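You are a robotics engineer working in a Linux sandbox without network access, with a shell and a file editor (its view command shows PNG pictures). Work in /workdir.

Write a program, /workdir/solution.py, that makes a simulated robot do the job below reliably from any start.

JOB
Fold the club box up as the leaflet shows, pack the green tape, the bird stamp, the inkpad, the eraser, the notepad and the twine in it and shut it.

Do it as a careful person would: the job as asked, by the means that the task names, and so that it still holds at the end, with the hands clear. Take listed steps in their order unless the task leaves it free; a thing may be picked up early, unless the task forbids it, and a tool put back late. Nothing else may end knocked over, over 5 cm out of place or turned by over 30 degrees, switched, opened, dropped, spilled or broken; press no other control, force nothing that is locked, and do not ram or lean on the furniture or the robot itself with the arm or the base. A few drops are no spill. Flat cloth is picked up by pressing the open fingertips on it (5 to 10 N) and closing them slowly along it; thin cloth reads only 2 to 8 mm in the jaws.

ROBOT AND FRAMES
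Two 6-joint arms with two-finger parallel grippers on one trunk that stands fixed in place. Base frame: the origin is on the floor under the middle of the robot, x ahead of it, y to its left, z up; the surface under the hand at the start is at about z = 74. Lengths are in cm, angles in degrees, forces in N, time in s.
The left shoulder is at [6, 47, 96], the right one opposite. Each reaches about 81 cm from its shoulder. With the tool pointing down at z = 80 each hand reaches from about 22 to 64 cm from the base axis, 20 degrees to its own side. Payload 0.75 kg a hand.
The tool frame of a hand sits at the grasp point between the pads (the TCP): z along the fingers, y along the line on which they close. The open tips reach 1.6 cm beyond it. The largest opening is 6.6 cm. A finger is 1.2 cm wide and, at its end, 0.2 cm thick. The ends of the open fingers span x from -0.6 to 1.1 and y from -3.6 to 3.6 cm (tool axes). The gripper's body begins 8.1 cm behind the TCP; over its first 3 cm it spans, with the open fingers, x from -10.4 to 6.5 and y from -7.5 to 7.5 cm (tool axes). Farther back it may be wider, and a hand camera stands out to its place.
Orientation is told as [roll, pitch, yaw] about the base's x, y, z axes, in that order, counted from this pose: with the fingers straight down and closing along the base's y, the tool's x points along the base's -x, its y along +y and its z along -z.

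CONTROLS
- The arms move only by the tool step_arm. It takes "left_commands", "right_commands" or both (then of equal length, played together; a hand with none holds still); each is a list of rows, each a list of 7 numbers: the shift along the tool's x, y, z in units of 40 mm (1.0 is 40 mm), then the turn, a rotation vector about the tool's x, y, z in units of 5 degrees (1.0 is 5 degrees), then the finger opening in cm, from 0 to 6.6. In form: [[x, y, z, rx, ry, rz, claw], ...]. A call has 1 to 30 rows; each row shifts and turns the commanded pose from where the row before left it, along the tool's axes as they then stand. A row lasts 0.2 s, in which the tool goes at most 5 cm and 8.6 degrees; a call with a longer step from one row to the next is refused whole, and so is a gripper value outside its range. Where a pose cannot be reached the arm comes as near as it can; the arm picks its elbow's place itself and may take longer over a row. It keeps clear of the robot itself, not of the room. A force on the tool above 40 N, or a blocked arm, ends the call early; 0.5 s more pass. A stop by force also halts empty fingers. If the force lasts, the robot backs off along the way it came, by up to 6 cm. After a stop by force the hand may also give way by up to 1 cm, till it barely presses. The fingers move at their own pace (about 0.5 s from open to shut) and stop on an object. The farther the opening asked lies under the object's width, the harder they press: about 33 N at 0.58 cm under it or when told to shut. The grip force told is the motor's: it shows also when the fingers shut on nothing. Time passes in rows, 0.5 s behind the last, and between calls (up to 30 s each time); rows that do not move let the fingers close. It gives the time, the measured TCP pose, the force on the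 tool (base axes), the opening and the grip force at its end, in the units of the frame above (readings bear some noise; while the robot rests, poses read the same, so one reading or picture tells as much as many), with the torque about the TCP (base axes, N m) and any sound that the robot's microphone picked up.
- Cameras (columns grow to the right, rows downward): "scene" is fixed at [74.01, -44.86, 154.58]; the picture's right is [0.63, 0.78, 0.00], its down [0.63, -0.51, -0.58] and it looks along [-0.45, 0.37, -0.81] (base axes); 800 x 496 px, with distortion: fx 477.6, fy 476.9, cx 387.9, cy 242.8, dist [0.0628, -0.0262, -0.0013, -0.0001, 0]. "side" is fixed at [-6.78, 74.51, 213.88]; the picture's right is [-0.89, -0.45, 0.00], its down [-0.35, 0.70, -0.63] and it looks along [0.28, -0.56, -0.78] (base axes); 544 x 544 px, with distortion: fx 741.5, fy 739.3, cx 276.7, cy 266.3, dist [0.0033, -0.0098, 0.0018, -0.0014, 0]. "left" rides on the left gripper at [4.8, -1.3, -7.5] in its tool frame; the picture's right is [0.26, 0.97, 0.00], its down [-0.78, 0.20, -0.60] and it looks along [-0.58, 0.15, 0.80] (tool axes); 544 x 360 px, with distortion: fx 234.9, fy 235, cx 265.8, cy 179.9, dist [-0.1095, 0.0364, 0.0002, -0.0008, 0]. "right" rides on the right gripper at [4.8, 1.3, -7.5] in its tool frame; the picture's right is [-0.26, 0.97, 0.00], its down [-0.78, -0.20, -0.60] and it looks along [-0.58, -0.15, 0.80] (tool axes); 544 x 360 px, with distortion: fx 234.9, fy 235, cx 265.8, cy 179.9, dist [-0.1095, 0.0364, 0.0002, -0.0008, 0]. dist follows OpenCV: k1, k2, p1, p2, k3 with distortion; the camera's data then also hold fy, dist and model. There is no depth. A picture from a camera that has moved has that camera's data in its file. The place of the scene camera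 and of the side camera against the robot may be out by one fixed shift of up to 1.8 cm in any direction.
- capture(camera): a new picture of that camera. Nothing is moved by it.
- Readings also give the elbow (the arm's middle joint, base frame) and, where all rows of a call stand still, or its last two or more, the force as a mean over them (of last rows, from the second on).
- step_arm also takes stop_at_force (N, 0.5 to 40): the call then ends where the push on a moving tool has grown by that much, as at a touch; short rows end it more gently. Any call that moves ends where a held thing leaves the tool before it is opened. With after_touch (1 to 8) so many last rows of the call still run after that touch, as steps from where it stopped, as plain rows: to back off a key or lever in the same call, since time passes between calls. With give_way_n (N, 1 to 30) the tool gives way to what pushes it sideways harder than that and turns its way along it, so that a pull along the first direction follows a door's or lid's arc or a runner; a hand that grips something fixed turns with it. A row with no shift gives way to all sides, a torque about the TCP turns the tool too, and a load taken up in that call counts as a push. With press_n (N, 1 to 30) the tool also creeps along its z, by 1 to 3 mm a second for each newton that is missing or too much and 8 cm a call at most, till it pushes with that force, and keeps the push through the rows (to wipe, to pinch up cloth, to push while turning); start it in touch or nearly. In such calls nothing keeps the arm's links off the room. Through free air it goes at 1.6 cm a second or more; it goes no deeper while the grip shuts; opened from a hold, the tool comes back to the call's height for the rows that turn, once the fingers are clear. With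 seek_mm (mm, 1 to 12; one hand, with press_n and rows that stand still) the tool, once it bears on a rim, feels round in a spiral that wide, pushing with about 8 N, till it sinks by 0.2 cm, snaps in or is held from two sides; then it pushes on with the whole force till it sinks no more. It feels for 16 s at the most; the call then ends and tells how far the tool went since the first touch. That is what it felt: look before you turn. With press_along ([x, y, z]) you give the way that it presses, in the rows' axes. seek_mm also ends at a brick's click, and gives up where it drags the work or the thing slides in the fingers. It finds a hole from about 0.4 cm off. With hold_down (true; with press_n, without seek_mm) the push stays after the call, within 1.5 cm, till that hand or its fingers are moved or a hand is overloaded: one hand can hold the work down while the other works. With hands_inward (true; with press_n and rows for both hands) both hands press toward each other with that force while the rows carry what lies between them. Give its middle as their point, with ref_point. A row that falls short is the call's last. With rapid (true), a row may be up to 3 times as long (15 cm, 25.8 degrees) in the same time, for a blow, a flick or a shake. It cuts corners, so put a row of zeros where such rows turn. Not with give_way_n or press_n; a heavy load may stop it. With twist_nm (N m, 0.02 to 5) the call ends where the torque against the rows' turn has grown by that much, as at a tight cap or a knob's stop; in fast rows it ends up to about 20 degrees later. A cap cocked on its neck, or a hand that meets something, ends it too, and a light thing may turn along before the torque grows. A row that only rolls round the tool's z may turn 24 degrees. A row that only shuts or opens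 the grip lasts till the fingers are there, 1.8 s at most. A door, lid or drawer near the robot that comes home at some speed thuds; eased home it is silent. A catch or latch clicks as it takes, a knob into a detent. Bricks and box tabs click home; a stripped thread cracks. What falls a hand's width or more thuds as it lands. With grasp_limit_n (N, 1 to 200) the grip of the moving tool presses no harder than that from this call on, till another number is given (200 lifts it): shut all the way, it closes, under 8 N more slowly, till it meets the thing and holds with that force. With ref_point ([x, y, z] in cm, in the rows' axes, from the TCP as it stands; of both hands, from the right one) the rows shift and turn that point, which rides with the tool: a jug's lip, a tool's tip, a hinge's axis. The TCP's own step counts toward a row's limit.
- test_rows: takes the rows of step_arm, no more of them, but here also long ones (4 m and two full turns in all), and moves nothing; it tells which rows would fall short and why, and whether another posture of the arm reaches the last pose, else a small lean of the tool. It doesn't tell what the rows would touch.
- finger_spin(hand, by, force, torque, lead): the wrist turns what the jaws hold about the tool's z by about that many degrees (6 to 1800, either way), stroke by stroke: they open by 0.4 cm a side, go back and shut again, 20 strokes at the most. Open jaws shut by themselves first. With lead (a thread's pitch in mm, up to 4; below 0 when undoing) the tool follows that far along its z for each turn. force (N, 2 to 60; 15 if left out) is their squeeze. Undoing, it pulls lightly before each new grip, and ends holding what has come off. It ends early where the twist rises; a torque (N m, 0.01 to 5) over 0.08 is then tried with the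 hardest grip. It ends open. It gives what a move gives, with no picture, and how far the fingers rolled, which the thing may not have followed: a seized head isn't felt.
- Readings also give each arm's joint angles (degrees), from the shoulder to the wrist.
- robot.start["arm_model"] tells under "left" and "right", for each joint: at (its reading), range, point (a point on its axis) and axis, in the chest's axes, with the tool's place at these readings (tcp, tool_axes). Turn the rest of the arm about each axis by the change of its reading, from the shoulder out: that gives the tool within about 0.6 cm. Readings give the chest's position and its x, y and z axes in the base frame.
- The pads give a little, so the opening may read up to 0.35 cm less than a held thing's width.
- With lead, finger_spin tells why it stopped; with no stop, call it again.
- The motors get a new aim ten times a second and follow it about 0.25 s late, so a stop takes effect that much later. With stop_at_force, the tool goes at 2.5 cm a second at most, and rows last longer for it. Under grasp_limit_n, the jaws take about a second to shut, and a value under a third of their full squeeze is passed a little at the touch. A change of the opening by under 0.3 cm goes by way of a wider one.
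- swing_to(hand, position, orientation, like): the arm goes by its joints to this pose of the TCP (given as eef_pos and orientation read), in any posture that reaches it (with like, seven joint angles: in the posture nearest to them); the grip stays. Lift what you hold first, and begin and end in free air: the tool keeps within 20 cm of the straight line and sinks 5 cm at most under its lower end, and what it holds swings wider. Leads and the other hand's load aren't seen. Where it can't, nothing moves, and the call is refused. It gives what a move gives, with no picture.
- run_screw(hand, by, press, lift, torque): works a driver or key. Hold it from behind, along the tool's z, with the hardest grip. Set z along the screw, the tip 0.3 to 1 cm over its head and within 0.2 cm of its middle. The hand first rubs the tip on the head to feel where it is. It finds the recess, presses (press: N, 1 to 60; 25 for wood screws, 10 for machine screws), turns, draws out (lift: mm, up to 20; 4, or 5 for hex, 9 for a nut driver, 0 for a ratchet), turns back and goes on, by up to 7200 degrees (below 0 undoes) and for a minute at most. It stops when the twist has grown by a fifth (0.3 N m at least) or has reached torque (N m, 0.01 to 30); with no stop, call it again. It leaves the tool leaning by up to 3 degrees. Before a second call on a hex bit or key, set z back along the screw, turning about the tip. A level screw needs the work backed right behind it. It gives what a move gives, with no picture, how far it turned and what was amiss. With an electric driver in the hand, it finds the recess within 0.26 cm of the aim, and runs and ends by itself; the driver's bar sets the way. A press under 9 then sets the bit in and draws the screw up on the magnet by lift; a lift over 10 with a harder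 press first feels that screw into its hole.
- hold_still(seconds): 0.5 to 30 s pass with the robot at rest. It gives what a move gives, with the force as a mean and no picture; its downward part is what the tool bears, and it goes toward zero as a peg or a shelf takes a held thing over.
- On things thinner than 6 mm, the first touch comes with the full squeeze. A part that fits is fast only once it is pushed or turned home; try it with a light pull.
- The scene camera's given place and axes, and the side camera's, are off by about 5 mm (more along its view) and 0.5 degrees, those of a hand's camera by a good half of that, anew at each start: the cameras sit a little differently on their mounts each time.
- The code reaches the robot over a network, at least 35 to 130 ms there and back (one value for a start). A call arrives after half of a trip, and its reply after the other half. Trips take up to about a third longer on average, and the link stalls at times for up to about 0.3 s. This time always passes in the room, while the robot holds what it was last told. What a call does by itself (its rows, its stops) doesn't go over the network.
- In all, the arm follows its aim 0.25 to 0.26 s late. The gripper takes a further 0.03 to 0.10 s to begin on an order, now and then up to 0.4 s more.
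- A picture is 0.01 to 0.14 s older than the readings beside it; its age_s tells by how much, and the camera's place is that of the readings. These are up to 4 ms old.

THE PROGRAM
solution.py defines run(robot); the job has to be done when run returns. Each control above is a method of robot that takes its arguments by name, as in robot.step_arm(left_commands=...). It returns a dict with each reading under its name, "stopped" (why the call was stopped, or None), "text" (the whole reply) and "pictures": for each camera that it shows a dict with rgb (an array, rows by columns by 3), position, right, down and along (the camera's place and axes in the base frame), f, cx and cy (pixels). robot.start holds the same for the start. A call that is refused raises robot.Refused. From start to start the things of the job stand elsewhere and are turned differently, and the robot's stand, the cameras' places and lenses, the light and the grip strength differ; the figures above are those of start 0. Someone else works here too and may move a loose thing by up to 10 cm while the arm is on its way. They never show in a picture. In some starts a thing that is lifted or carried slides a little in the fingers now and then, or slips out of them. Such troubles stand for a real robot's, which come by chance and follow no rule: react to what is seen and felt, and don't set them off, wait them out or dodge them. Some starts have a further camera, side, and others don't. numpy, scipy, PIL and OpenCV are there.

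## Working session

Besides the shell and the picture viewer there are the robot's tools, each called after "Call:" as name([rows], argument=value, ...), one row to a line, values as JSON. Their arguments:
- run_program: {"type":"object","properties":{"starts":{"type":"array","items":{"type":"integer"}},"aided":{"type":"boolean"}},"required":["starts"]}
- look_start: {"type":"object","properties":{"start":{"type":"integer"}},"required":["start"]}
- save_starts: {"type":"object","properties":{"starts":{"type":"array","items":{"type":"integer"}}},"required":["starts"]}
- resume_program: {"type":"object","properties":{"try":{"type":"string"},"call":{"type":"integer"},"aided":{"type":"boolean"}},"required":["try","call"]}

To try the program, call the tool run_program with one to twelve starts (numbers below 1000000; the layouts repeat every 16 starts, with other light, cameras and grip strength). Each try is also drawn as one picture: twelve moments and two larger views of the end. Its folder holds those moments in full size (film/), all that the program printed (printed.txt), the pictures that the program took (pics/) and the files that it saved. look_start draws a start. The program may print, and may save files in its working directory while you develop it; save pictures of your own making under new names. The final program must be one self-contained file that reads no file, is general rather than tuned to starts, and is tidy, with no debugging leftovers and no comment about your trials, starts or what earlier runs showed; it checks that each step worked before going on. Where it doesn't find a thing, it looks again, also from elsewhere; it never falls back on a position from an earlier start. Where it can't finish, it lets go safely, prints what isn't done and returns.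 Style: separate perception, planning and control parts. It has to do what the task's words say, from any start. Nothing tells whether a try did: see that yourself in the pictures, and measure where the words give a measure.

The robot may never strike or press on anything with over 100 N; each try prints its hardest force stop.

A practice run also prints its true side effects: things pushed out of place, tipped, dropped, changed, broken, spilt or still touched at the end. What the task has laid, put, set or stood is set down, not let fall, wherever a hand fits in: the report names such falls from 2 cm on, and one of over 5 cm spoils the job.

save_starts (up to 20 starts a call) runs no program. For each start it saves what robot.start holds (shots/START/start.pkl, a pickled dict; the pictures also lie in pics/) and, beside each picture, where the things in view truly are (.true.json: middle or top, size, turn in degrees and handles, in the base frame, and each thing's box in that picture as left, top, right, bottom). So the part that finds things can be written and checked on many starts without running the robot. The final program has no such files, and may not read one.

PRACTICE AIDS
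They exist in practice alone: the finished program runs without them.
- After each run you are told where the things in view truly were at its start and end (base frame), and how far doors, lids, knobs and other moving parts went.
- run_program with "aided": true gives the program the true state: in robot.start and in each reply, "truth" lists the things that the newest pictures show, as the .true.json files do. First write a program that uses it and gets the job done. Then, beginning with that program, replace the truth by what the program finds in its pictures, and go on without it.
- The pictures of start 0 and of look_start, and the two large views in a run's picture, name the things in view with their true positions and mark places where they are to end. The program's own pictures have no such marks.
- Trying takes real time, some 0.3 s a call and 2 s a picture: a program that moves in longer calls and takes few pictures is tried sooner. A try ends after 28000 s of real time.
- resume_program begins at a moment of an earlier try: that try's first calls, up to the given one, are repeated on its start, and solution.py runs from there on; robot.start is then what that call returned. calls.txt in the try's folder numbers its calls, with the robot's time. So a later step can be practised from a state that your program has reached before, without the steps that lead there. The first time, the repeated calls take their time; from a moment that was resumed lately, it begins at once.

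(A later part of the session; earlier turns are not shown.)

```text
truly, at the start (base frame, cm): club box middle [33.8, -8.8, 74.1], turned -100.0 degrees; green tape middle [31.6, 19.2, 74.9], turned -65.0 degrees; club box inside top [34.0, -8.8, 74.3], turned -100.0 degrees; bird stamp middle [35.7, -38.3, 75.0], turned 153.0 degrees; inkpad middle [32.4, -29.3, 74.9], turned 20.0 degrees; eraser middle [26.4, 11.6, 74.8], turned -26.0 degrees; notepad middle [41.0, 9.9, 74.8], turned 164.0 degrees; twine middle [46.5, -35.0, 75.0], turned 104.0 degrees; club box left side middle [35.8, 2.4, 74.1], turned to 0.0 degrees (shut 90.0, open 0.0); club box left front ear middle [27.7, 3.8, 74.1], turned to -0.0 degrees (shut 90.0, open 0.0); club box left back ear middle [43.5, 1.0, 74.1], turned to 0.0 degrees (shut 90.0, open 0.0); club box front wall middle [26.0, -7.4, 74.1], turned to -0.0 degrees (shut 90.0, open 0.0); club box wall top middle [23.4, -7.0, 74.1], turned to -0.0 degrees (shut 90.0, open 0.0); club box right back ear middle [39.5, -21.4, 74.1], turned to 0.0 degrees (shut 90.0, open 0.0); club box left lid wing middle [50.9, -1.4, 74.1], turned to 0.0 degrees (shut 90.0, open 0.0); club box back wall middle [41.6, -10.2, 74.1], turned to -0.0 degrees (shut 90.0, open 0.0)
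truly, at the end (base frame, cm): club box middle [35.0, -2.1, 74.1], turned -93.0 degrees; bird stamp middle [37.3, -12.7, 75.4], turned 175.0 degrees; purple bead middle [29.9, 31.3, 76.1], turned -90.0 degrees; gold spacer middle [34.9, 31.3, 75.7], turned -90.0 degrees; dotted bead middle [39.9, 31.3, 76.2], turned -90.0 degrees; club box left side middle [35.4, 7.0, 76.4], turned to 89.8 degrees (shut 90.0, open 0.0); club box left lid wing middle [35.9, 6.6, 76.8], turned to 87.7 degrees (shut 90.0, open 0.0); end ball middle [29.9, 36.0, 76.0], turned -90.0 degrees; pink bead middle [34.9, 36.0, 76.1], turned -90.0 degrees; club box left front ear middle [30.0, 4.4, 76.4], turned to 89.6 degrees (shut 90.0, open 0.0); bead board middle [34.9, 36.0, 74.9], turned -90.0 degrees; green bead middle [34.9, 40.7, 76.1], turned -90.0 degrees; gold spacer middle [29.9, 40.7, 75.7], turned -90.0 degrees; club box wall top middle [29.6, -1.8, 78.7], turned to 88.6 degrees (shut 90.0, open 0.0); club box right side middle [34.5, -11.2, 76.4], turned to 91.1 degrees (shut 90.0, open 0.0); yellow bead middle [39.9, 40.7, 76.1], turned -90.0 degrees
truly, parts that move: club box left side turns from 90 (shut) to 0 (open) degrees: 0 at the start, 0 to 147.5 on the way, 89.8 at the end; club box left front ear turns from 90 (shut) to 0 (open) degrees: -0 at the start, -31.6 to 149.4 on the way, 89.6 at the end; club box left back ear turns from 90 (shut) to 0 (open) degrees: 0 at the start, -31.6 to 149.1 on the way, 89.4 at the end; club box front wall turns from 90 (shut) to 0 (open) degrees: -0 at the start, -2.9 to 90.7 on the way, 89.3 at the end; club box wall top turns from 90 (shut) to 0 (open) degrees: -0 at the start, -0 to 98.2 on the way, 88.6 at the end; club box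 right back ear turns from 90 (shut) to 0 (open) degrees: 0 at the start, -44.9 to 149.2 on the way, 89.5 at the end; club box left lid wing turns from 90 (shut) to 0 (open) degrees: 0 at the start, 0 to 152.5 on the way, 87.7 at the end; club box back wall turns from 90 (shut) to 0 (open) degrees: -0 at the start, -2.5 to 88.9 on the way, 87.3 at the end
the bird stamp was not found

start 215: the program ran to its end; ended at 1207 s after 748 calls; force stops 0; side effects: none; picture: runs/058_start215/film.png
truly, at the start (base frame, cm): club box middle [38.6, -14.7, 74.1], turned -86.0 degrees; green tape middle [46.0, 13.3, 74.9], turned -177.0 degrees; club box inside top [38.8, -14.7, 74.3], turned -86.0 degrees; bird stamp middle [40.9, -43.0, 75.0], turned -156.0 degrees; inkpad middle [27.1, -32.6, 74.9], turned 142.0 degrees; eraser middle [48.3, 3.7, 74.8], turned -11.0 degrees; notepad middle [35.8, 17.1, 74.8], turned 13.0 degrees; twine middle [44.3, -35.2, 75.0], turned 142.0 degrees; club box left front ear middle [29.7, -3.9, 74.1], turned to -0.0 degrees (shut 90.0, open 0.0); club box left side middle [37.8, -3.3, 74.1], turned to 0.0 degrees (shut 90.0, open 0.0); club box right front ear middle [31.2, -26.6, 74.1], turned to -0.0 degrees (shut 90.0, open 0.0); club box right side middle [39.4, -26.1, 74.1], turned to 0.0 degrees (shut 90.0, open 0.0); club box front wall middle [30.7, -15.2, 74.1], turned to -0.0 degrees (shut 90.0, open 0.0); club box wall top middle [28.1, -15.4, 74.1], turned to -0.0 degrees (shut 90.0, open 0.0); club box inner wall middle [25.6, -15.6, 74.1], turned to -0.0 degrees (shut 90.0, open 0.0); club box left back ear middle [45.7, -2.8, 74.1], turned to 0.0 degrees (shut 90.0, open 0.0)
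truly, at the end (base frame, cm): club box middle [35.3, -1.1, 74.1], turned -92.0 degrees; purple bead middle [34.9, 26.3, 76.1], turned -90.0 degrees; gold spacer middle [39.9, 26.3, 75.7], turned -90.0 degrees; end ball middle [34.9, 31.0, 76.0], turned -90.0 degrees; club box left side middle [35.6, 8.1, 76.4], turned to 89.8 degrees (shut 90.0, open 0.0); club box left lid wing middle [36.1, 7.7, 76.9], turned to 87.7 degrees (shut 90.0, open 0.0); pink bead middle [39.9, 31.0, 76.1], turned -90.0 degrees; dotted bead middle [44.9, 26.3, 76.2], turned -90.0 degrees; club box left front ear middle [30.2, 5.4, 76.4], turned to 89.6 degrees (shut 90.0, open 0.0); bead board middle [39.9, 31.0, 74.9], turned -90.0 degrees; gold spacer middle [34.9, 35.7, 75.7], turned -90.0 degrees; club box left back ear middle [40.8, 5.3, 76.4], turned to 89.4 degrees (shut 90.0, open 0.0); green bead middle [39.9, 35.7, 76.1], turned -90.0 degrees; club box wall top middle [29.9, -0.9, 78.7], turned to 88.6 degrees (shut 90.0, open 0.0); club box lid middle [36.0, -1.1, 78.5], turned to 94.2 degrees (shut 90.0, open 0.0); yellow bead middle [44.9, 35.7, 76.1], turned -90.0 degrees
truly, parts that move: club box left front ear turns from 90 (shut) to 0 (open) degrees: -0 at the start, -36.9 to 149.5 on the way, 89.6 at the end; club box left side turns from 90 (shut) to 0 (open) degrees: 0 at the start, 0 to 148.8 on the way, 89.8 at the end; club box right front ear turns from 90 (shut) to 0 (open) degrees: -0 at the start, -34.1 to 149.7 on the way, 89.7 at the end; club box right side turns from 90 (shut) to 0 (open) degrees: 0 at the start, 0 to 148.1 on the way, 89.8 at the end; club box front wall turns from 90 (shut) to 0 (open) degrees: -0 at the start, -1.7 to 90.8 on the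 way, 89.3 at the end; club box wall top turns from 90 (shut) to 0 (open) degrees: -0 at the start, -0 to 98.7 on the way, 88.6 at the end; club box inner wall turns from 90 (shut) to 0 (open) degrees: -0 at the start, -0 to 107.1 on the way, 90.5 at the end; club box left back ear turns from 90 (shut) to 0 (open) degrees: 0 at the start, -36.8 to 149.4 on the way, 89.4 at the end

start 216: the program ran to its end; ended at 1095 s after 713 calls; force stops 0; side effects: none; picture: runs/058_start216/film.png
truly, at the start (base frame, cm): club box middle [30.3, -8.1, 74.1], turned -113.0 degrees; green tape middle [32.2, 14.7, 74.9], turned 78.0 degrees; club box inside top [30.5, -8.1, 74.3], turned -113.0 degrees; bird stamp middle [51.4, -30.9, 75.0], turned -29.0 degrees; inkpad middle [41.9, -32.1, 74.9], turned 135.0 degrees; eraser middle [56.0, 7.7, 74.8], turned 61.0 degrees; notepad middle [34.7, 21.4, 74.8], turned -169.0 degrees; twine middle [28.9, -33.6, 75.0], turned -124.0 degrees; club box right lid wing middle [40.7, -23.7, 74.1], turned to 0.0 degrees (shut 90.0, open 0.0); club box right back ear middle [33.1, -21.6, 74.1], turned to 0.0 degrees (shut 90.0, open 0.0); club box left front ear middle [27.2, 5.6, 74.1], turned to -0.0 degrees (shut 90.0, open 0.0); club box left side middle [34.8, 2.4, 74.1], turned to 0.0 degrees (shut 90.0, open 0.0); club box front wall middle [23.0, -5.0, 74.1], turned to -0.0 degrees (shut 90.0, open 0.0); club box lid middle [44.4, -14.1, 74.1], turned to -0.0 degrees (shut 90.0, open 0.0); club box lid flap middle [50.8, -16.8, 74.1], turned to 0.0 degrees (shut 90.0, open 0.0); club box wall top middle [20.6, -4.0, 74.1], turned to -0.0 degrees (shut 90.0, open 0.0)
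truly, at the end (base frame, cm): club box middle [35.3, -1.4, 74.1], turned -94.0 degrees; green tape middle [33.9, 3.3, 75.2], turned 151.0 degrees; purple bead middle [29.9, 31.3, 76.1], turned -90.0 degrees; gold spacer middle [34.9, 31.3, 75.7], turned -90.0 degrees; club box left lid wing middle [36.2, 7.3, 77.8], turned to 88.5 degrees (shut 90.0, open 0.0); club box left side middle [35.9, 7.7, 76.4], turned to 90.0 degrees (shut 90.0, open 0.0); dotted bead middle [39.9, 31.3, 76.2], turned -90.0 degrees; club box left front ear middle [30.3, 5.2, 76.4], turned to 89.6 degrees (shut 90.0, open 0.0); pink bead middle [34.9, 36.0, 76.1], turned -90.0 degrees; end ball middle [29.9, 36.0, 76.0], turned -90.0 degrees; bead board middle [34.9, 36.0, 74.9], turned -90.0 degrees; club box left back ear middle [41.0, 4.8, 76.4], turned to 89.3 degrees (shut 90.0, open 0.0); club box wall top middle [29.9, -1.1, 78.7], turned to 89.8 degrees (shut 90.0, open 0.0); club box lid flap middle [30.8, -1.2, 78.2], turned to 91.4 degrees (shut 90.0, open 0.0); club box lid middle [36.1, -1.5, 79.3], turned to 85.8 degrees (shut 90.0, open 0.0); green bead middle [34.9, 40.7, 76.1], turned -90.0 degrees
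truly, parts that move: club box right lid wing turns from 90 (shut) to 0 (open) degrees: 0 at the start, 0 to 150.7 on the way, 87.9 at the end; club box right back ear turns from 90 (shut) to 0 (open) degrees: 0 at the start, -32.2 to 147.3 on the way, 85.1 at the end; club box left front ear turns from 90 (shut) to 0 (open) degrees: -0 at the start, -33.2 to 149.6 on the way, 89.6 at the end; club box left side turns from 90 (shut) to 0 (open) degrees: 0 at the start, 0 to 147.9 on the way, 90 at the end; club box front wall turns from 90 (shut) to 0 (open) degrees: -0 at the start, -1.7 to 90.8 on the way, 89.3 at the end; club box lid turns from 90 (shut) to 0 (open) degrees: -0 at the start, -0.2 to 85.8 on the way, 85.8 at the end; club box lid flap turns from 90 (shut) to 0 (open) degrees: 0 at the start, 0 to 115.9 on the way, 91.4 at the end; club box wall top turns from 90 (shut) to 0 (open) degrees: -0 at the start, -0 to 98.6 on the way, 89.8 at the end
the eraser was missed
the flap did not go in

start 217: the program ran to its end; ended at 1477 s after 949 calls; force stops 0; side effects: none; picture: runs/058_start217/film.png
truly, at the start (base frame, cm): club box middle [29.3, -9.8, 74.1], turned -104.0 degrees; green tape middle [37.7, 23.4, 74.9], turned -121.0 degrees; club box inside top [29.5, -9.9, 74.3], turned -104.0 degrees; bird stamp middle [36.2, -33.6, 75.0], turned -143.0 degrees; inkpad middle [30.1, -40.5, 74.9], turned -171.0 degrees; eraser middle [57.2, -1.6, 74.8], turned 100.0 degrees; notepad middle [34.7, 15.6, 74.8], turned 38.0 degrees; twine middle [29.6, -28.4, 75.0], turned -135.0 degrees; club box left side middle [32.2, 1.2, 74.1], turned to 0.0 degrees (shut 90.0, open 0.0); club box left back ear middle [39.8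, -0.8, 74.1], turned to 0.0 degrees (shut 90.0, open 0.0); club box left front ear middle [24.3, 3.2, 74.1], turned to -0.0 degrees (shut 90.0, open 0.0); club box left lid wing middle [47.0, -3.7, 74.1], turned to 0.0 degrees (shut 90.0, open 0.0); club box back wall middle [37.0, -11.8, 74.1], turned to -0.0 degrees (shut 90.0, open 0.0); club box front wall middle [21.6, -7.9, 74.1], turned to -0.0 degrees (shut 90.0, open 0.0); club box wall top middle [19.1, -7.2, 74.1], turned to -0.0 degrees (shut 90.0, open 0.0); club box right lid wing middle [41.8, -23.7, 74.1], turned to 0.0 degrees (shut 90.0, open 0.0)
truly, at the end (base frame, cm): club box inside top [35.1, -1.1, 74.3], turned -98.0 degrees; purple bead middle [29.9, 31.3, 76.1], turned -90.0 degrees; gold spacer middle [34.9, 31.3, 75.7], turned -90.0 degrees; club box left side middle [36.3, 7.9, 76.4], turned to 89.8 degrees (shut 90.0, open 0.0); club box left lid wing middle [36.7, 7.5, 76.9], turned to 88.1 degrees (shut 90.0, open 0.0); dotted bead middle [39.9, 31.3, 76.2], turned -90.0 degrees; club box left front ear middle [30.6, 5.9, 76.4], turned to 89.6 degrees (shut 90.0, open 0.0); pink bead middle [34.9, 36.0, 76.1], turned -90.0 degrees; end ball middle [29.9, 36.0, 76.0], turned -90.0 degrees; bead board middle [34.9, 36.0, 74.9], turned -90.0 degrees; club box wall top middle [29.7, -0.4, 78.7], turned to 87.7 degrees (shut 90.0, open 0.0); green bead middle [34.9, 40.7, 76.1], turned -90.0 degrees; club box lid middle [35.7, -1.2, 78.5], turned to 94.5 degrees (shut 90.0, open 0.0); club box inner wall middle [30.1, -0.4, 76.5], turned to 91.4 degrees (shut 90.0, open 0.0); club box lid flap middle [30.5, -0.5, 76.5], turned to 85.1 degrees (shut 90.0, open 0.0); club box front wall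 middle [29.3, -0.3, 76.4], turned to 89.3 degrees (shut 90.0, open 0.0)
truly, parts that move: club box left side turns from 90 (shut) to 0 (open) degrees: 0 at the start, 0 to 149.9 on the way, 89.8 at the end; club box left back ear turns from 90 (shut) to 0 (open) degrees: 0 at the start, -41.3 to 147.5 on the way, 89.4 at the end; club box left front ear turns from 90 (shut) to 0 (open) degrees: -0 at the start, -41.4 to 147.9 on the way, 89.6 at the end; club box left lid wing turns from 90 (shut) to 0 (open) degrees: 0 at the start, 0 to 152.6 on the way, 88.1 at the end; club box back wall turns from 90 (shut) to 0 (open) degrees: -0 at the start, -1.4 to 88.8 on the way, 88.8 at the end; club box front wall turns from 90 (shut) to 0 (open) degrees: -0 at the start, -1.3 to 90.8 on the way, 89.3 at the end; club box wall top turns from 90 (shut) to 0 (open) degrees: -0 at the start, -0 to 98.7 on the way, 87.7 at the end; club box right lid wing turns from 90 (shut) to 0 (open) degrees: 0 at the start, -0.1 to 151.5 on the way, 87.9 at the end
left hand out of reach, approached as far as the arm can
the double wall did not close

start 218: the program ran to its end; ended at 1026 s after 679 calls; force stops 0; side effects: none; picture: runs/058_start218/film.png
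truly, at the start (base frame, cm): club box middle [44.5, -6.2, 74.1], turned 130.0 degrees; green tape middle [40.5, 20.7, 74.9], turned 104.0 degrees; club box inside top [44.4, -6.3, 74.3], turned 130.0 degrees; bird stamp middle [45.3, -25.8, 75.0], turned -17.0 degrees; inkpad middle [57.2, -20.9, 74.9], turned 136.0 degrees; eraser middle [24.7, 9.4, 74.8], turned -52.0 degrees; notepad middle [34.1, 11.4, 74.8], turned 57.0 degrees; twine middle [55.6, -28.8, 75.0], turned 7.0 degrees; club box right side middle [37.2, 2.6, 74.1], turned to 0.0 degrees (shut 90.0, open 0.0); club box right front ear middle [43.5, 7.8, 74.1], turned to -0.0 degrees (shut 90.0, open 0.0); club box right back ear middle [31.2, -2.5, 74.1], turned to 0.0 degrees (shut 90.0, open 0.0); club box left lid wing middle [39.2, -24.1, 74.1], turned to 0.0 degrees (shut 90.0, open 0.0); club box left back ear middle [45.8, -20.0, 74.1], turned to 0.0 degrees (shut 90.0, open 0.0); club box right lid wing middle [26.0, -8.2, 74.1], turned to 0.0 degrees (shut 90.0, open 0.0); club box left side middle [51.8, -14.9, 74.1], turned to 0.0 degrees (shut 90.0, open 0.0); club box front wall middle [50.6, -1.1, 74.1], turned to -0.0 degrees (shut 90.0, open 0.0)
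truly, at the end (base frame, cm): club box middle [28.6, -1.3, 78.1], turned -95.0 degrees; green tape middle [40.5, 20.7, 74.9], turned 104.0 degrees; club box inside top [28.8, -1.3, 78.1], turned -95.0 degrees; bird stamp middle [41.5, -36.4, 75.0], turned 17.0 degrees; inkpad middle [50.2, -37.4, 74.9], turned 102.0 degrees; eraser middle [26.5, 16.7, 74.8], turned -35.0 degrees; notepad middle [32.3, 23.0, 74.8], turned 84.0 degrees; twine middle [56.1, -32.4, 75.0], turned 4.0 degrees; club box left side middle [31.0, 7.7, 79.7], turned to 89.6 degrees (shut 90.0, open 0.0); purple bead middle [34.9, 31.3, 76.1], turned -90.0 degrees; gold spacer middle [39.9, 31.3, 75.7], turned -90.0 degrees; club box left back ear middle [34.7, 4.8, 75.9], turned to 85.9 degrees (shut 90.0, open 0.0); end ball middle [34.9, 36.0, 76.0], turned -90.0 degrees; dotted bead middle [44.9, 31.3, 76.2], turned -90.0 degrees; club box wall top middle [27.9, -1.3, 85.1], turned to 80.9 degrees (shut 90.0, open 0.0); pink bead middle [39.9, 36.0, 76.1], turned -90.0 degrees
truly, parts that move: club box right side turns from 90 (shut) to 0 (open) degrees: 0 at the start, -0.1 to 146.2 on the way, 88.7 at the end; club box right front ear turns from 90 (shut) to 0 (open) degrees: -0 at the start, -27.9 to 149.6 on the way, 89.6 at the end; club box right back ear turns from 90 (shut) to 0 (open) degrees: 0 at the start, -27.9 to 149.7 on the way, 86.4 at the end; club box left lid wing turns from 90 (shut) to 0 (open) degrees: 0 at the start, 0 to 0.4 on the way, 0.4 at the end; club box left back ear turns from 90 (shut) to 0 (open) degrees: 0 at the start, -44.2 to 147.9 on the way, 85.9 at the end; club box right lid wing turns from 90 (shut) to 0 (open) degrees: 0 at the start, -0.1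 to 1.5 on the way, 1.2 at the end; club box left side turns from 90 (shut) to 0 (open) degrees: 0 at the start, 0 to 150.6 on the way, 89.6 at the end; club box front wall turns from 90 (shut) to 0 (open) degrees: -0 at the start, -0.1 to 90.7 on the way, 89.4 at the end
the bird stamp was missed

start 219: the program ran to its end; ended at 1415 s after 880 calls; force stops 0; side effects: none; picture: runs/058_start219/film.png
truly, at the start (base frame, cm): club box middle [41.8, -12.3, 74.1], turned -124.0 degrees; green tape middle [41.2, 9.9, 74.9], turned -56.0 degrees; club box inside top [42.0, -12.4, 74.3], turned -124.0 degrees; bird stamp middle [47.0, -35.9, 75.0], turned 40.0 degrees; inkpad middle [37.0, -28.1, 74.9], turned 131.0 degrees; eraser middle [62.0, 12.9, 74.8], turned 117.0 degrees; notepad middle [58.1, 2.2, 74.8], turned 29.0 degrees; twine middle [66.9, -30.3, 75.0], turned 32.0 degrees; club box right back ear middle [41.9, -26.1, 74.1], turned to 0.0 degrees (shut 90.0, open 0.0); club box right lid wing middle [48.9, -29.6, 74.1], turned to 0.0 degrees (shut 90.0, open 0.0); club box right side middle [35.4, -21.7, 74.1], turned to 0.0 degrees (shut 90.0, open 0.0); club box lid middle [54.5, -20.9, 74.1], turned to -0.0 degrees (shut 90.0, open 0.0); club box back wall middle [48.4, -16.7, 74.1], turned to -0.0 degrees (shut 90.0, open 0.0); club box lid flap middle [60.2, -24.8, 74.1], turned to 0.0 degrees (shut 90.0, open 0.0); club box right front ear middle [28.7, -17.1, 74.1], turned to -0.0 degrees (shut 90.0, open 0.0); club box inner wall middle [31.1, -4.9, 74.1], turned to -0.0 degrees (shut 90.0, open 0.0)
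truly, at the end (base frame, cm): club box middle [34.8, -1.5, 74.1], turned -95.0 degrees; club box left side middle [35.7, 7.7, 76.4], turned to 89.3 degrees (shut 90.0, open 0.0); club box left lid wing middle [36.1, 7.1, 77.0], turned to 90.6 degrees (shut 90.0, open 0.0); purple bead middle [39.9, 31.3, 76.1], turned -90.0 degrees; club box left front ear middle [30.1, 5.4, 76.4], turned to 89.6 degrees (shut 90.0, open 0.0); gold spacer middle [44.9, 31.3, 75.7], turned -90.0 degrees; club box left back ear middle [40.8, 4.6, 76.4], turned to 89.3 degrees (shut 90.0, open 0.0); end ball middle [39.9, 36.0, 76.0], turned -90.0 degrees; club box wall top middle [29.5, -0.9, 78.7], turned to 89.6 degrees (shut 90.0, open 0.0); pink bead middle [44.9, 36.0, 76.1], turned -90.0 degrees; club box lid middle [35.5, -1.5, 78.6], turned to 92.9 degrees (shut 90.0, open 0.0); club box inner wall middle [29.9, -1.0, 76.4], turned to 89.5 degrees (shut 90.0, open 0.0); club box front wall middle [29.2, -0.9, 76.4], turned to 89.3 degrees (shut 90.0, open 0.0); dotted bead middle [49.9, 31.3, 76.2], turned -90.0 degrees; bead board middle [44.9, 36.0, 74.9], turned -90.0 degrees; club box right side middle [34.0, -10.6, 76.4], turned to 89.3 degrees (shut 90.0, open 0.0)
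truly, parts that move: club box right back ear turns from 90 (shut) to 0 (open) degrees: 0 at the start, -48.7 to 149.3 on the way, 85.8 at the end; club box right lid wing turns from 90 (shut) to 0 (open) degrees: 0 at the start, -0.1 to 156.5 on the way, 90.4 at the end; club box right side turns from 90 (shut) to 0 (open) degrees: 0 at the start, 0 to 151.8 on the way, 89.3 at the end; club box lid turns from 90 (shut) to 0 (open) degrees: -0 at the start, -0.3 to 93 on the way, 92.9 at the end; club box back wall turns from 90 (shut) to 0 (open) degrees: -0 at the start, -1.7 to 88.3 on the way, 88.3 at the end; club box lid flap turns from 90 (shut) to 0 (open) degrees: 0 at the start, 0 to 124.3 on the way, 86.6 at the end; club box right front ear turns from 90 (shut) to 0 (open) degrees: -0 at the start, -48.8 to 148.7 on the way, 89.6 at the end; club box inner wall turns from 90 (shut) to 0 (open) degrees: -0 at the start, -0 to 109.8 on the way, 89.5 at the end

start 220: the program ran to its end; ended at 1168 s after 730 calls; force stops 0; side effects: none; picture: runs/058_start220/film.png
truly, at the start (base frame, cm): club box middle [40.3, -14.8, 74.1], turned -86.0 degrees; green tape middle [52.5, 4.3, 74.9], turned 108.0 degrees; club box inside top [40.5, -14.8, 74.3], turned -86.0 degrees; bird stamp middle [43.3, -37.0, 75.0], turned 178.0 degrees; inkpad middle [57.7, -32.8, 74.9], turned 5.0 degrees; eraser middle [37.3, 5.9, 74.8], turned -92.0 degrees; notepad middle [59.6, 5.4, 74.8], turned 75.0 degrees; twine middle [49.7, -35.8, 75.0], turned -119.0 degrees; club box right side middle [41.1, -26.2, 74.1], turned to 0.0 degrees (shut 90.0, open 0.0); club box right back ear middle [49.0, -25.6, 74.1], turned to 0.0 degrees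 (shut 90.0, open 0.0); club box right front ear middle [33.0, -26.8, 74.1], turned to -0.0 degrees (shut 90.0, open 0.0); club box right lid wing middle [56.6, -24.0, 74.1], turned to 0.0 degrees (shut 90.0, open 0.0); club box back wall middle [48.3, -14.3, 74.1], turned to -0.0 degrees (shut 90.0, open 0.0); club box front wall middle [32.4, -15.4, 74.1], turned to -0.0 degrees (shut 90.0, open 0.0); club box wall top middle [29.9, -15.6, 74.1], turned to -0.0 degrees (shut 90.0, open 0.0); club box left front ear middle [31.4, -4.0, 74.1], turned to -0.0 degrees (shut 90.0, open 0.0)
truly, at the end (base frame, cm): club box inside top [36.0, -1.5, 74.3], turned -93.0 degrees; purple bead middle [39.9, 26.3, 76.1], turned -90.0 degrees; club box left side middle [36.4, 7.6, 76.4], turned to 89.9 degrees (shut 90.0, open 0.0); club box left lid wing middle [36.9, 7.2, 76.7], turned to 87.7 degrees (shut 90.0, open 0.0); gold spacer middle [44.9, 26.3, 75.7], turned -90.0 degrees; club box left front ear middle [30.9, 5.1, 76.4], turned to 89.6 degrees (shut 90.0, open 0.0); pink bead middle [44.9, 31.0, 76.1], turned -90.0 degrees; bead board middle [44.9, 31.0, 74.9], turned -90.0 degrees; club box left back ear middle [41.6, 4.8, 76.4], turned to 89.4 degrees (shut 90.0, open 0.0); dotted bead middle [49.9, 26.3, 76.2], turned -90.0 degrees; club box wall top middle [30.5, -1.2, 78.7], turned to 89.6 degrees (shut 90.0, open 0.0); club box lid middle [36.5, -1.5, 78.4], turned to 95.7 degrees (shut 90.0, open 0.0); club box inner wall middle [30.9, -1.2, 76.4], turned to 89.5 degrees (shut 90.0, open 0.0); club box front wall middle [30.2, -1.2, 76.4], turned to 89.3 degrees (shut 90.0, open 0.0); club box lid flap middle [31.3, -1.2, 76.3], turned to 83.8 degrees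 (shut 90.0, open 0.0); club box right side middle [35.3, -10.6, 76.4], turned to 89.9 degrees (shut 90.0, open 0.0)
truly, parts that move: club box right side turns from 90 (shut) to 0 (open) degrees: 0 at the start, 0 to 150.3 on the way, 89.9 at the end; club box right back ear turns from 90 (shut) to 0 (open) degrees: 0 at the start, -43.1 to 148.5 on the way, 85.6 at the end; club box right front ear turns from 90 (shut) to 0 (open) degrees: -0 at the start, -43.2 to 148.4 on the way, 89.6 at the end; club box right lid wing turns from 90 (shut) to 0 (open) degrees: 0 at the start, 0 to 152.6 on the way, 88 at the end; club box back wall turns from 90 (shut) to 0 (open) degrees: -0 at the start, -0.6 to 88 on the way, 88 at the end; club box front wall turns from 90 (shut) to 0 (open) degrees: -0 at the start, -1.5 to 90.7 on the way, 89.3 at the end; club box wall top turns from 90 (shut) to 0 (open) degrees: -0 at the start, -0 to 98.7 on the way, 89.6 at the end; club box left front ear turns from 90 (shut) to 0 (open) degrees: -0 at the start, -38 to 148.4 on the way, 89.6 at the end

start 221: the program ran to its end; ended at 1480 s after 916 calls; force stops 0; side effects: none; picture: runs/058_start221/film.png
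truly, at the start (base frame, cm): club box middle [34.6, -20.7, 74.1], turned -98.0 degrees; green tape middle [35.8, 11.4, 74.9], turned 67.0 degrees; club box inside top [34.8, -20.7, 74.3], turned -98.0 degrees; bird stamp middle [30.3, -48.1, 75.0], turned 76.0 degrees; inkpad middle [34.9, -41.4, 74.9], turned 95.0 degrees; eraser middle [54.3, -4.2, 74.8], turned 29.0 degrees; notepad middle [33.5, 1.6, 74.8], turned 66.0 degrees; twine middle [54.5, -41.4, 75.0], turned 139.0 degrees; club box left front ear middle [28.2, -8.2, 74.1], turned to -0.0 degrees (shut 90.0, open 0.0); club box left side middle [36.3, -9.4, 74.1], turned to 0.0 degrees (shut 90.0, open 0.0); club box front wall middle [26.8, -19.5, 74.1], turned to -0.0 degrees (shut 90.0, open 0.0); club box wall top middle [24.2, -19.1, 74.1], turned to -0.0 degrees (shut 90.0, open 0.0); club box inner wall middle [21.7, -18.7, 74.1], turned to -0.0 degrees (shut 90.0, open 0.0); club box left back ear middle [44.1, -10.6, 74.1], turned to 0.0 degrees (shut 90.0, open 0.0); club box back wall middle [42.4, -21.8, 74.1], turned to -0.0 degrees (shut 90.0, open 0.0); club box right side middle [32.9, -32.0, 74.1], turned to 0.0 degrees (shut 90.0, open 0.0)
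truly, at the end (base frame, cm): club box inside top [35.3, -1.8, 74.3], turned -96.0 degrees; purple bead middle [29.9, 21.3, 76.1], turned -90.0 degrees; gold spacer middle [34.9, 21.3, 75.7], turned -90.0 degrees; pink bead middle [34.9, 26.0, 76.1], turned -90.0 degrees; dotted bead middle [39.9, 21.3, 76.2], turned -90.0 degrees; bead board middle [34.9, 26.0, 74.9], turned -90.0 degrees; yellow bead middle [39.9, 30.7, 76.1], turned -90.0 degrees; club box left side middle [36.0, 7.3, 76.4], turned to 89.7 degrees (shut 90.0, open 0.0); club box left lid wing middle [36.5, 6.9, 76.9], turned to 87.7 degrees (shut 90.0, open 0.0); club box left front ear middle [30.4, 5.0, 76.4], turned to 89.6 degrees (shut 90.0, open 0.0); club box left back ear middle [41.1, 4.3, 76.4], turned to 89.4 degrees (shut 90.0, open 0.0); club box wall top middle [29.8, -1.3, 78.6], turned to 93.5 degrees (shut 90.0, open 0.0); club box lid middle [35.8, -1.8, 78.5], turned to 94.2 degrees (shut 90.0, open 0.0); club box right side middle [34.3, -10.9, 76.4], turned to 89.7 degrees (shut 90.0, open 0.0); club box lid flap middle [30.6, -1.3, 76.6], turned to 85.4 degrees (shut 90.0, open 0.0); club box right lid wing middle [34.8, -10.5, 76.9], turned to 87.9 degrees (shut 90.0, open 0.0)
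truly, parts that move: club box left front ear turns from 90 (shut) to 0 (open) degrees: -0 at the start, -33.6 to 149 on the way, 89.6 at the end; club box left side turns from 90 (shut) to 0 (open) degrees: 0 at the start, 0 to 148 on the way, 89.7 at the end; club box front wall turns from 90 (shut) to 0 (open) degrees: -0 at the start, -2.5 to 90.8 on the way, 89.4 at the end; club box wall top turns from 90 (shut) to 0 (open) degrees: -0 at the start, -0 to 98.8 on the way, 93.5 at the end; club box inner wall turns from 90 (shut) to 0 (open) degrees: -0 at the start, -0 to 107.1 on the way, 85.6 at the end; club box left back ear turns from 90 (shut) to 0 (open) degrees: 0 at the start, -33.5 to 147.5 on the way, 89.4 at the end; club box back wall turns from 90 (shut) to 0 (open) degrees: -0 at the start, -1 to 90.6 on the way, 88.8 at the end; club box right side turns from 90 (shut) to 0 (open) degrees: 0 at the start, 0 to 148.1 on the way, 89.7 at the end
the twine was missed
the flap did not go in

start 223: the program ran to its end; ended at 1411 s after 868 calls; force stops 0; side effects: none; picture: runs/058_start223/film.png
truly, at the start (base frame, cm): club box middle [39.6, -6.5, 74.1], turned -72.0 degrees; green tape middle [31.3, 13.5, 74.9], turned 78.0 degrees; club box inside top [39.7, -6.4, 74.3], turned -72.0 degrees; bird stamp middle [47.2, -26.2, 75.0], turned -94.0 degrees; inkpad middle [38.6, -30.4, 74.9], turned 84.0 degrees; eraser middle [54.4, 15.6, 74.8], turned -67.0 degrees; notepad middle [44.3, 12.9, 74.8], turned -163.0 degrees; twine middle [31.6, -35.8, 75.0], turned -52.0 degrees; club box left side middle [36.1, 4.4, 74.1], turned to 0.0 degrees (shut 90.0, open 0.0); club box left front ear middle [28.3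, 1.9, 74.1], turned to -0.0 degrees (shut 90.0, open 0.0); club box left back ear middle [43.6, 6.8, 74.1], turned to 0.0 degrees (shut 90.0, open 0.0); club box front wall middle [32.0, -8.9, 74.1], turned to -0.0 degrees (shut 90.0, open 0.0); club box back wall middle [47.1, -4.0, 74.1], turned to -0.0 degrees (shut 90.0, open 0.0); club box wall top middle [29.6, -9.7, 74.1], turned to -0.0 degrees (shut 90.0, open 0.0); club box left lid wing middle [51.2, 8.2, 74.1], turned to 0.0 degrees (shut 90.0, open 0.0); club box inner wall middle [27.1, -10.5, 74.1], turned to -0.0 degrees (shut 90.0, open 0.0)
truly, at the end (base frame, cm): club box middle [35.7, -1.8, 74.1], turned -96.0 degrees; green tape middle [34.1, 3.1, 75.2], turned 131.0 degrees; purple bead middle [34.9, 31.3, 76.1], turned -90.0 degrees; club box left lid wing middle [36.9, 6.9, 77.7], turned to 87.3 degrees (shut 90.0, open 0.0); club box left side middle [36.6, 7.3, 76.4], turned to 89.2 degrees (shut 90.0, open 0.0); gold spacer middle [39.9, 31.3, 75.7], turned -90.0 degrees; club box left front ear middle [31.0, 5.0, 76.4], turned to 89.6 degrees (shut 90.0, open 0.0); end ball middle [34.9, 36.0, 76.0], turned -90.0 degrees; dotted bead middle [44.9, 31.3, 76.2], turned -90.0 degrees; pink bead middle [39.9, 36.0, 76.1], turned -90.0 degrees; bead board middle [39.9, 36.0, 74.9], turned -90.0 degrees; club box wall top middle [30.3, -1.3, 78.7], turned to 89.9 degrees (shut 90.0, open 0.0); club box lid flap middle [31.2, -1.3, 78.2], turned to 91.4 degrees (shut 90.0, open 0.0); club box right lid wing middle [35.1, -10.6, 77.7], turned to 87.3 degrees (shut 90.0, open 0.0); gold spacer middle [34.9, 40.7, 75.7], turned -90.0 degrees; club box right side middle [34.7, -10.9, 76.4],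 turned to 89.2 degrees (shut 90.0, open 0.0)
truly, parts that move: club box left side turns from 90 (shut) to 0 (open) degrees: 0 at the start, 0 to 147.8 on the way, 89.2 at the end; club box left front ear turns from 90 (shut) to 0 (open) degrees: -0 at the start, -33 to 148.7 on the way, 89.6 at the end; club box left back ear turns from 90 (shut) to 0 (open) degrees: 0 at the start, -32.9 to 148.9 on the way, 86.9 at the end; club box front wall turns from 90 (shut) to 0 (open) degrees: -0 at the start, -0.6 to 90.9 on the way, 89.3 at the end; club box back wall turns from 90 (shut) to 0 (open) degrees: -0 at the start, -2.4 to 86.5 on the way, 86.5 at the end; club box wall top turns from 90 (shut) to 0 (open) degrees: -0 at the start, -0 to 99 on the way, 89.9 at the end; club box left lid wing turns from 90 (shut) to 0 (open) degrees: 0 at the start, 0 to 150 on the way, 87.3 at the end; club box inner wall turns from 90 (shut) to 0 (open) degrees: -0 at the start, -0 to 108.3 on the way, 89.2 at the end
the double wall did not close
the flap did not go in
the left hand holds no card
```

```bash
cd /workdir/runs; for d in 058_start*; do echo "== $d $(grep '^CK' $d/log.txt | tail -1)"; grep -E "STOP|trouble|FAILED|ERR|WATCH" $d/log.txt | grep -v "held thing left" | cut -c1-210 | head -8; cat $d/printed.txt 2>/dev/null | cut -c1-120 | head -5; done
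```

```text
== 058_start208 CK s6 381 t=602 wall 1101 cpu 64
FAILED folding the lid's flap it did not come out right in 4 tries {'front ear-': 89.6, 'side-': 88.7, 'front ear+': 89.6, 'side+': 89.6, 'back ear-': 86.3, 'front': 89.4, 'top': 80.7, 'inner': 98.3, 'wing-': 1
ERR [('run', 69), ('run', 6), ('run', 58), ('fold_flap', 118), ('repeat', 52)] plan.Trouble: it did not come out right in 4 tries
== 058_start209 CK s11 775 t=1237 wall 2093 cpu 138
716 trouble the flap did not go in
763 trouble the flap did not go in
the flap did not go in
the flap did not go in
== 058_start213 CK s9 541 t=865 wall 1450 cpu 83
319 trouble the double wall did not close
624 trouble the notepad cannot be reached
632 trouble the notepad cannot be reached
638 trouble the notepad cannot be reached
661 trouble the notepad cannot be reached
667 trouble the notepad cannot be reached
673 trouble the notepad cannot be reached
679 trouble the notepad cannot be reached
the double wall did not close
the notepad cannot be reached
the notepad cannot be reached
the notepad cannot be reached
the notepad cannot be reached
== 058_start214 CK s11 834 t=1302 wall 2194 cpu 170
686 trouble the bird stamp was not found
the bird stamp was not found
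== 058_start215 CK s11 748 t=1206 wall 2026 cpu 122
== 058_start216 CK s11 713 t=1095 wall 1797 cpu 114
701 trouble the flap did not go in
the eraser was missed
the flap did not go in
== 058_start217 CK s11 949 t=1476 wall 2393 cpu 151
   STOP 290 ["left hand out of reach, approached as far as the arm can: row 5 (row 5: the arm would meet the robot's body; short by 1.0 cm and 0.0 degrees)"]
290 trouble left hand out of reach, approached as far as the arm can
381 trouble the double wall did not close
left hand out of reach, approached as far as the arm can
the double wall did not close
== 058_start218 CK s6 507 t=770 wall 1271 cpu 80
FAILED folding the lid's flap it did not come out right in 4 tries {'side-': 88.7, 'front ear-': 89.6, 'back ear-': 86.4, 'wing+': 0.4, 'back ear+': 85.9, 'wing-': 1.2, 'side+': 89.6, 'front': 89.4, 'flap': 2.0
ERR [('run', 69), ('run', 6), ('run', 58), ('fold_flap', 118), ('repeat', 52)] plan.Trouble: it did not come out right in 4 tries
the bird stamp was missed
== 058_start219 CK s11 880 t=1414 wall 2296 cpu 144
== 058_start220 CK s11 730 t=1168 wall 1870 cpu 109
== 058_start221 CK s11 916 t=1480 wall 2512 cpu 184
832 trouble the flap did not go in
the twine was missed
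the flap did not go in
== 058_start223 CK s11 868 t=1410 wall 2300 cpu 161
357 trouble the double wall did not close
786 trouble the flap did not go in
804 trouble the left hand holds no card
the double wall did not close
the flap did not go in
the left hand holds no card
```

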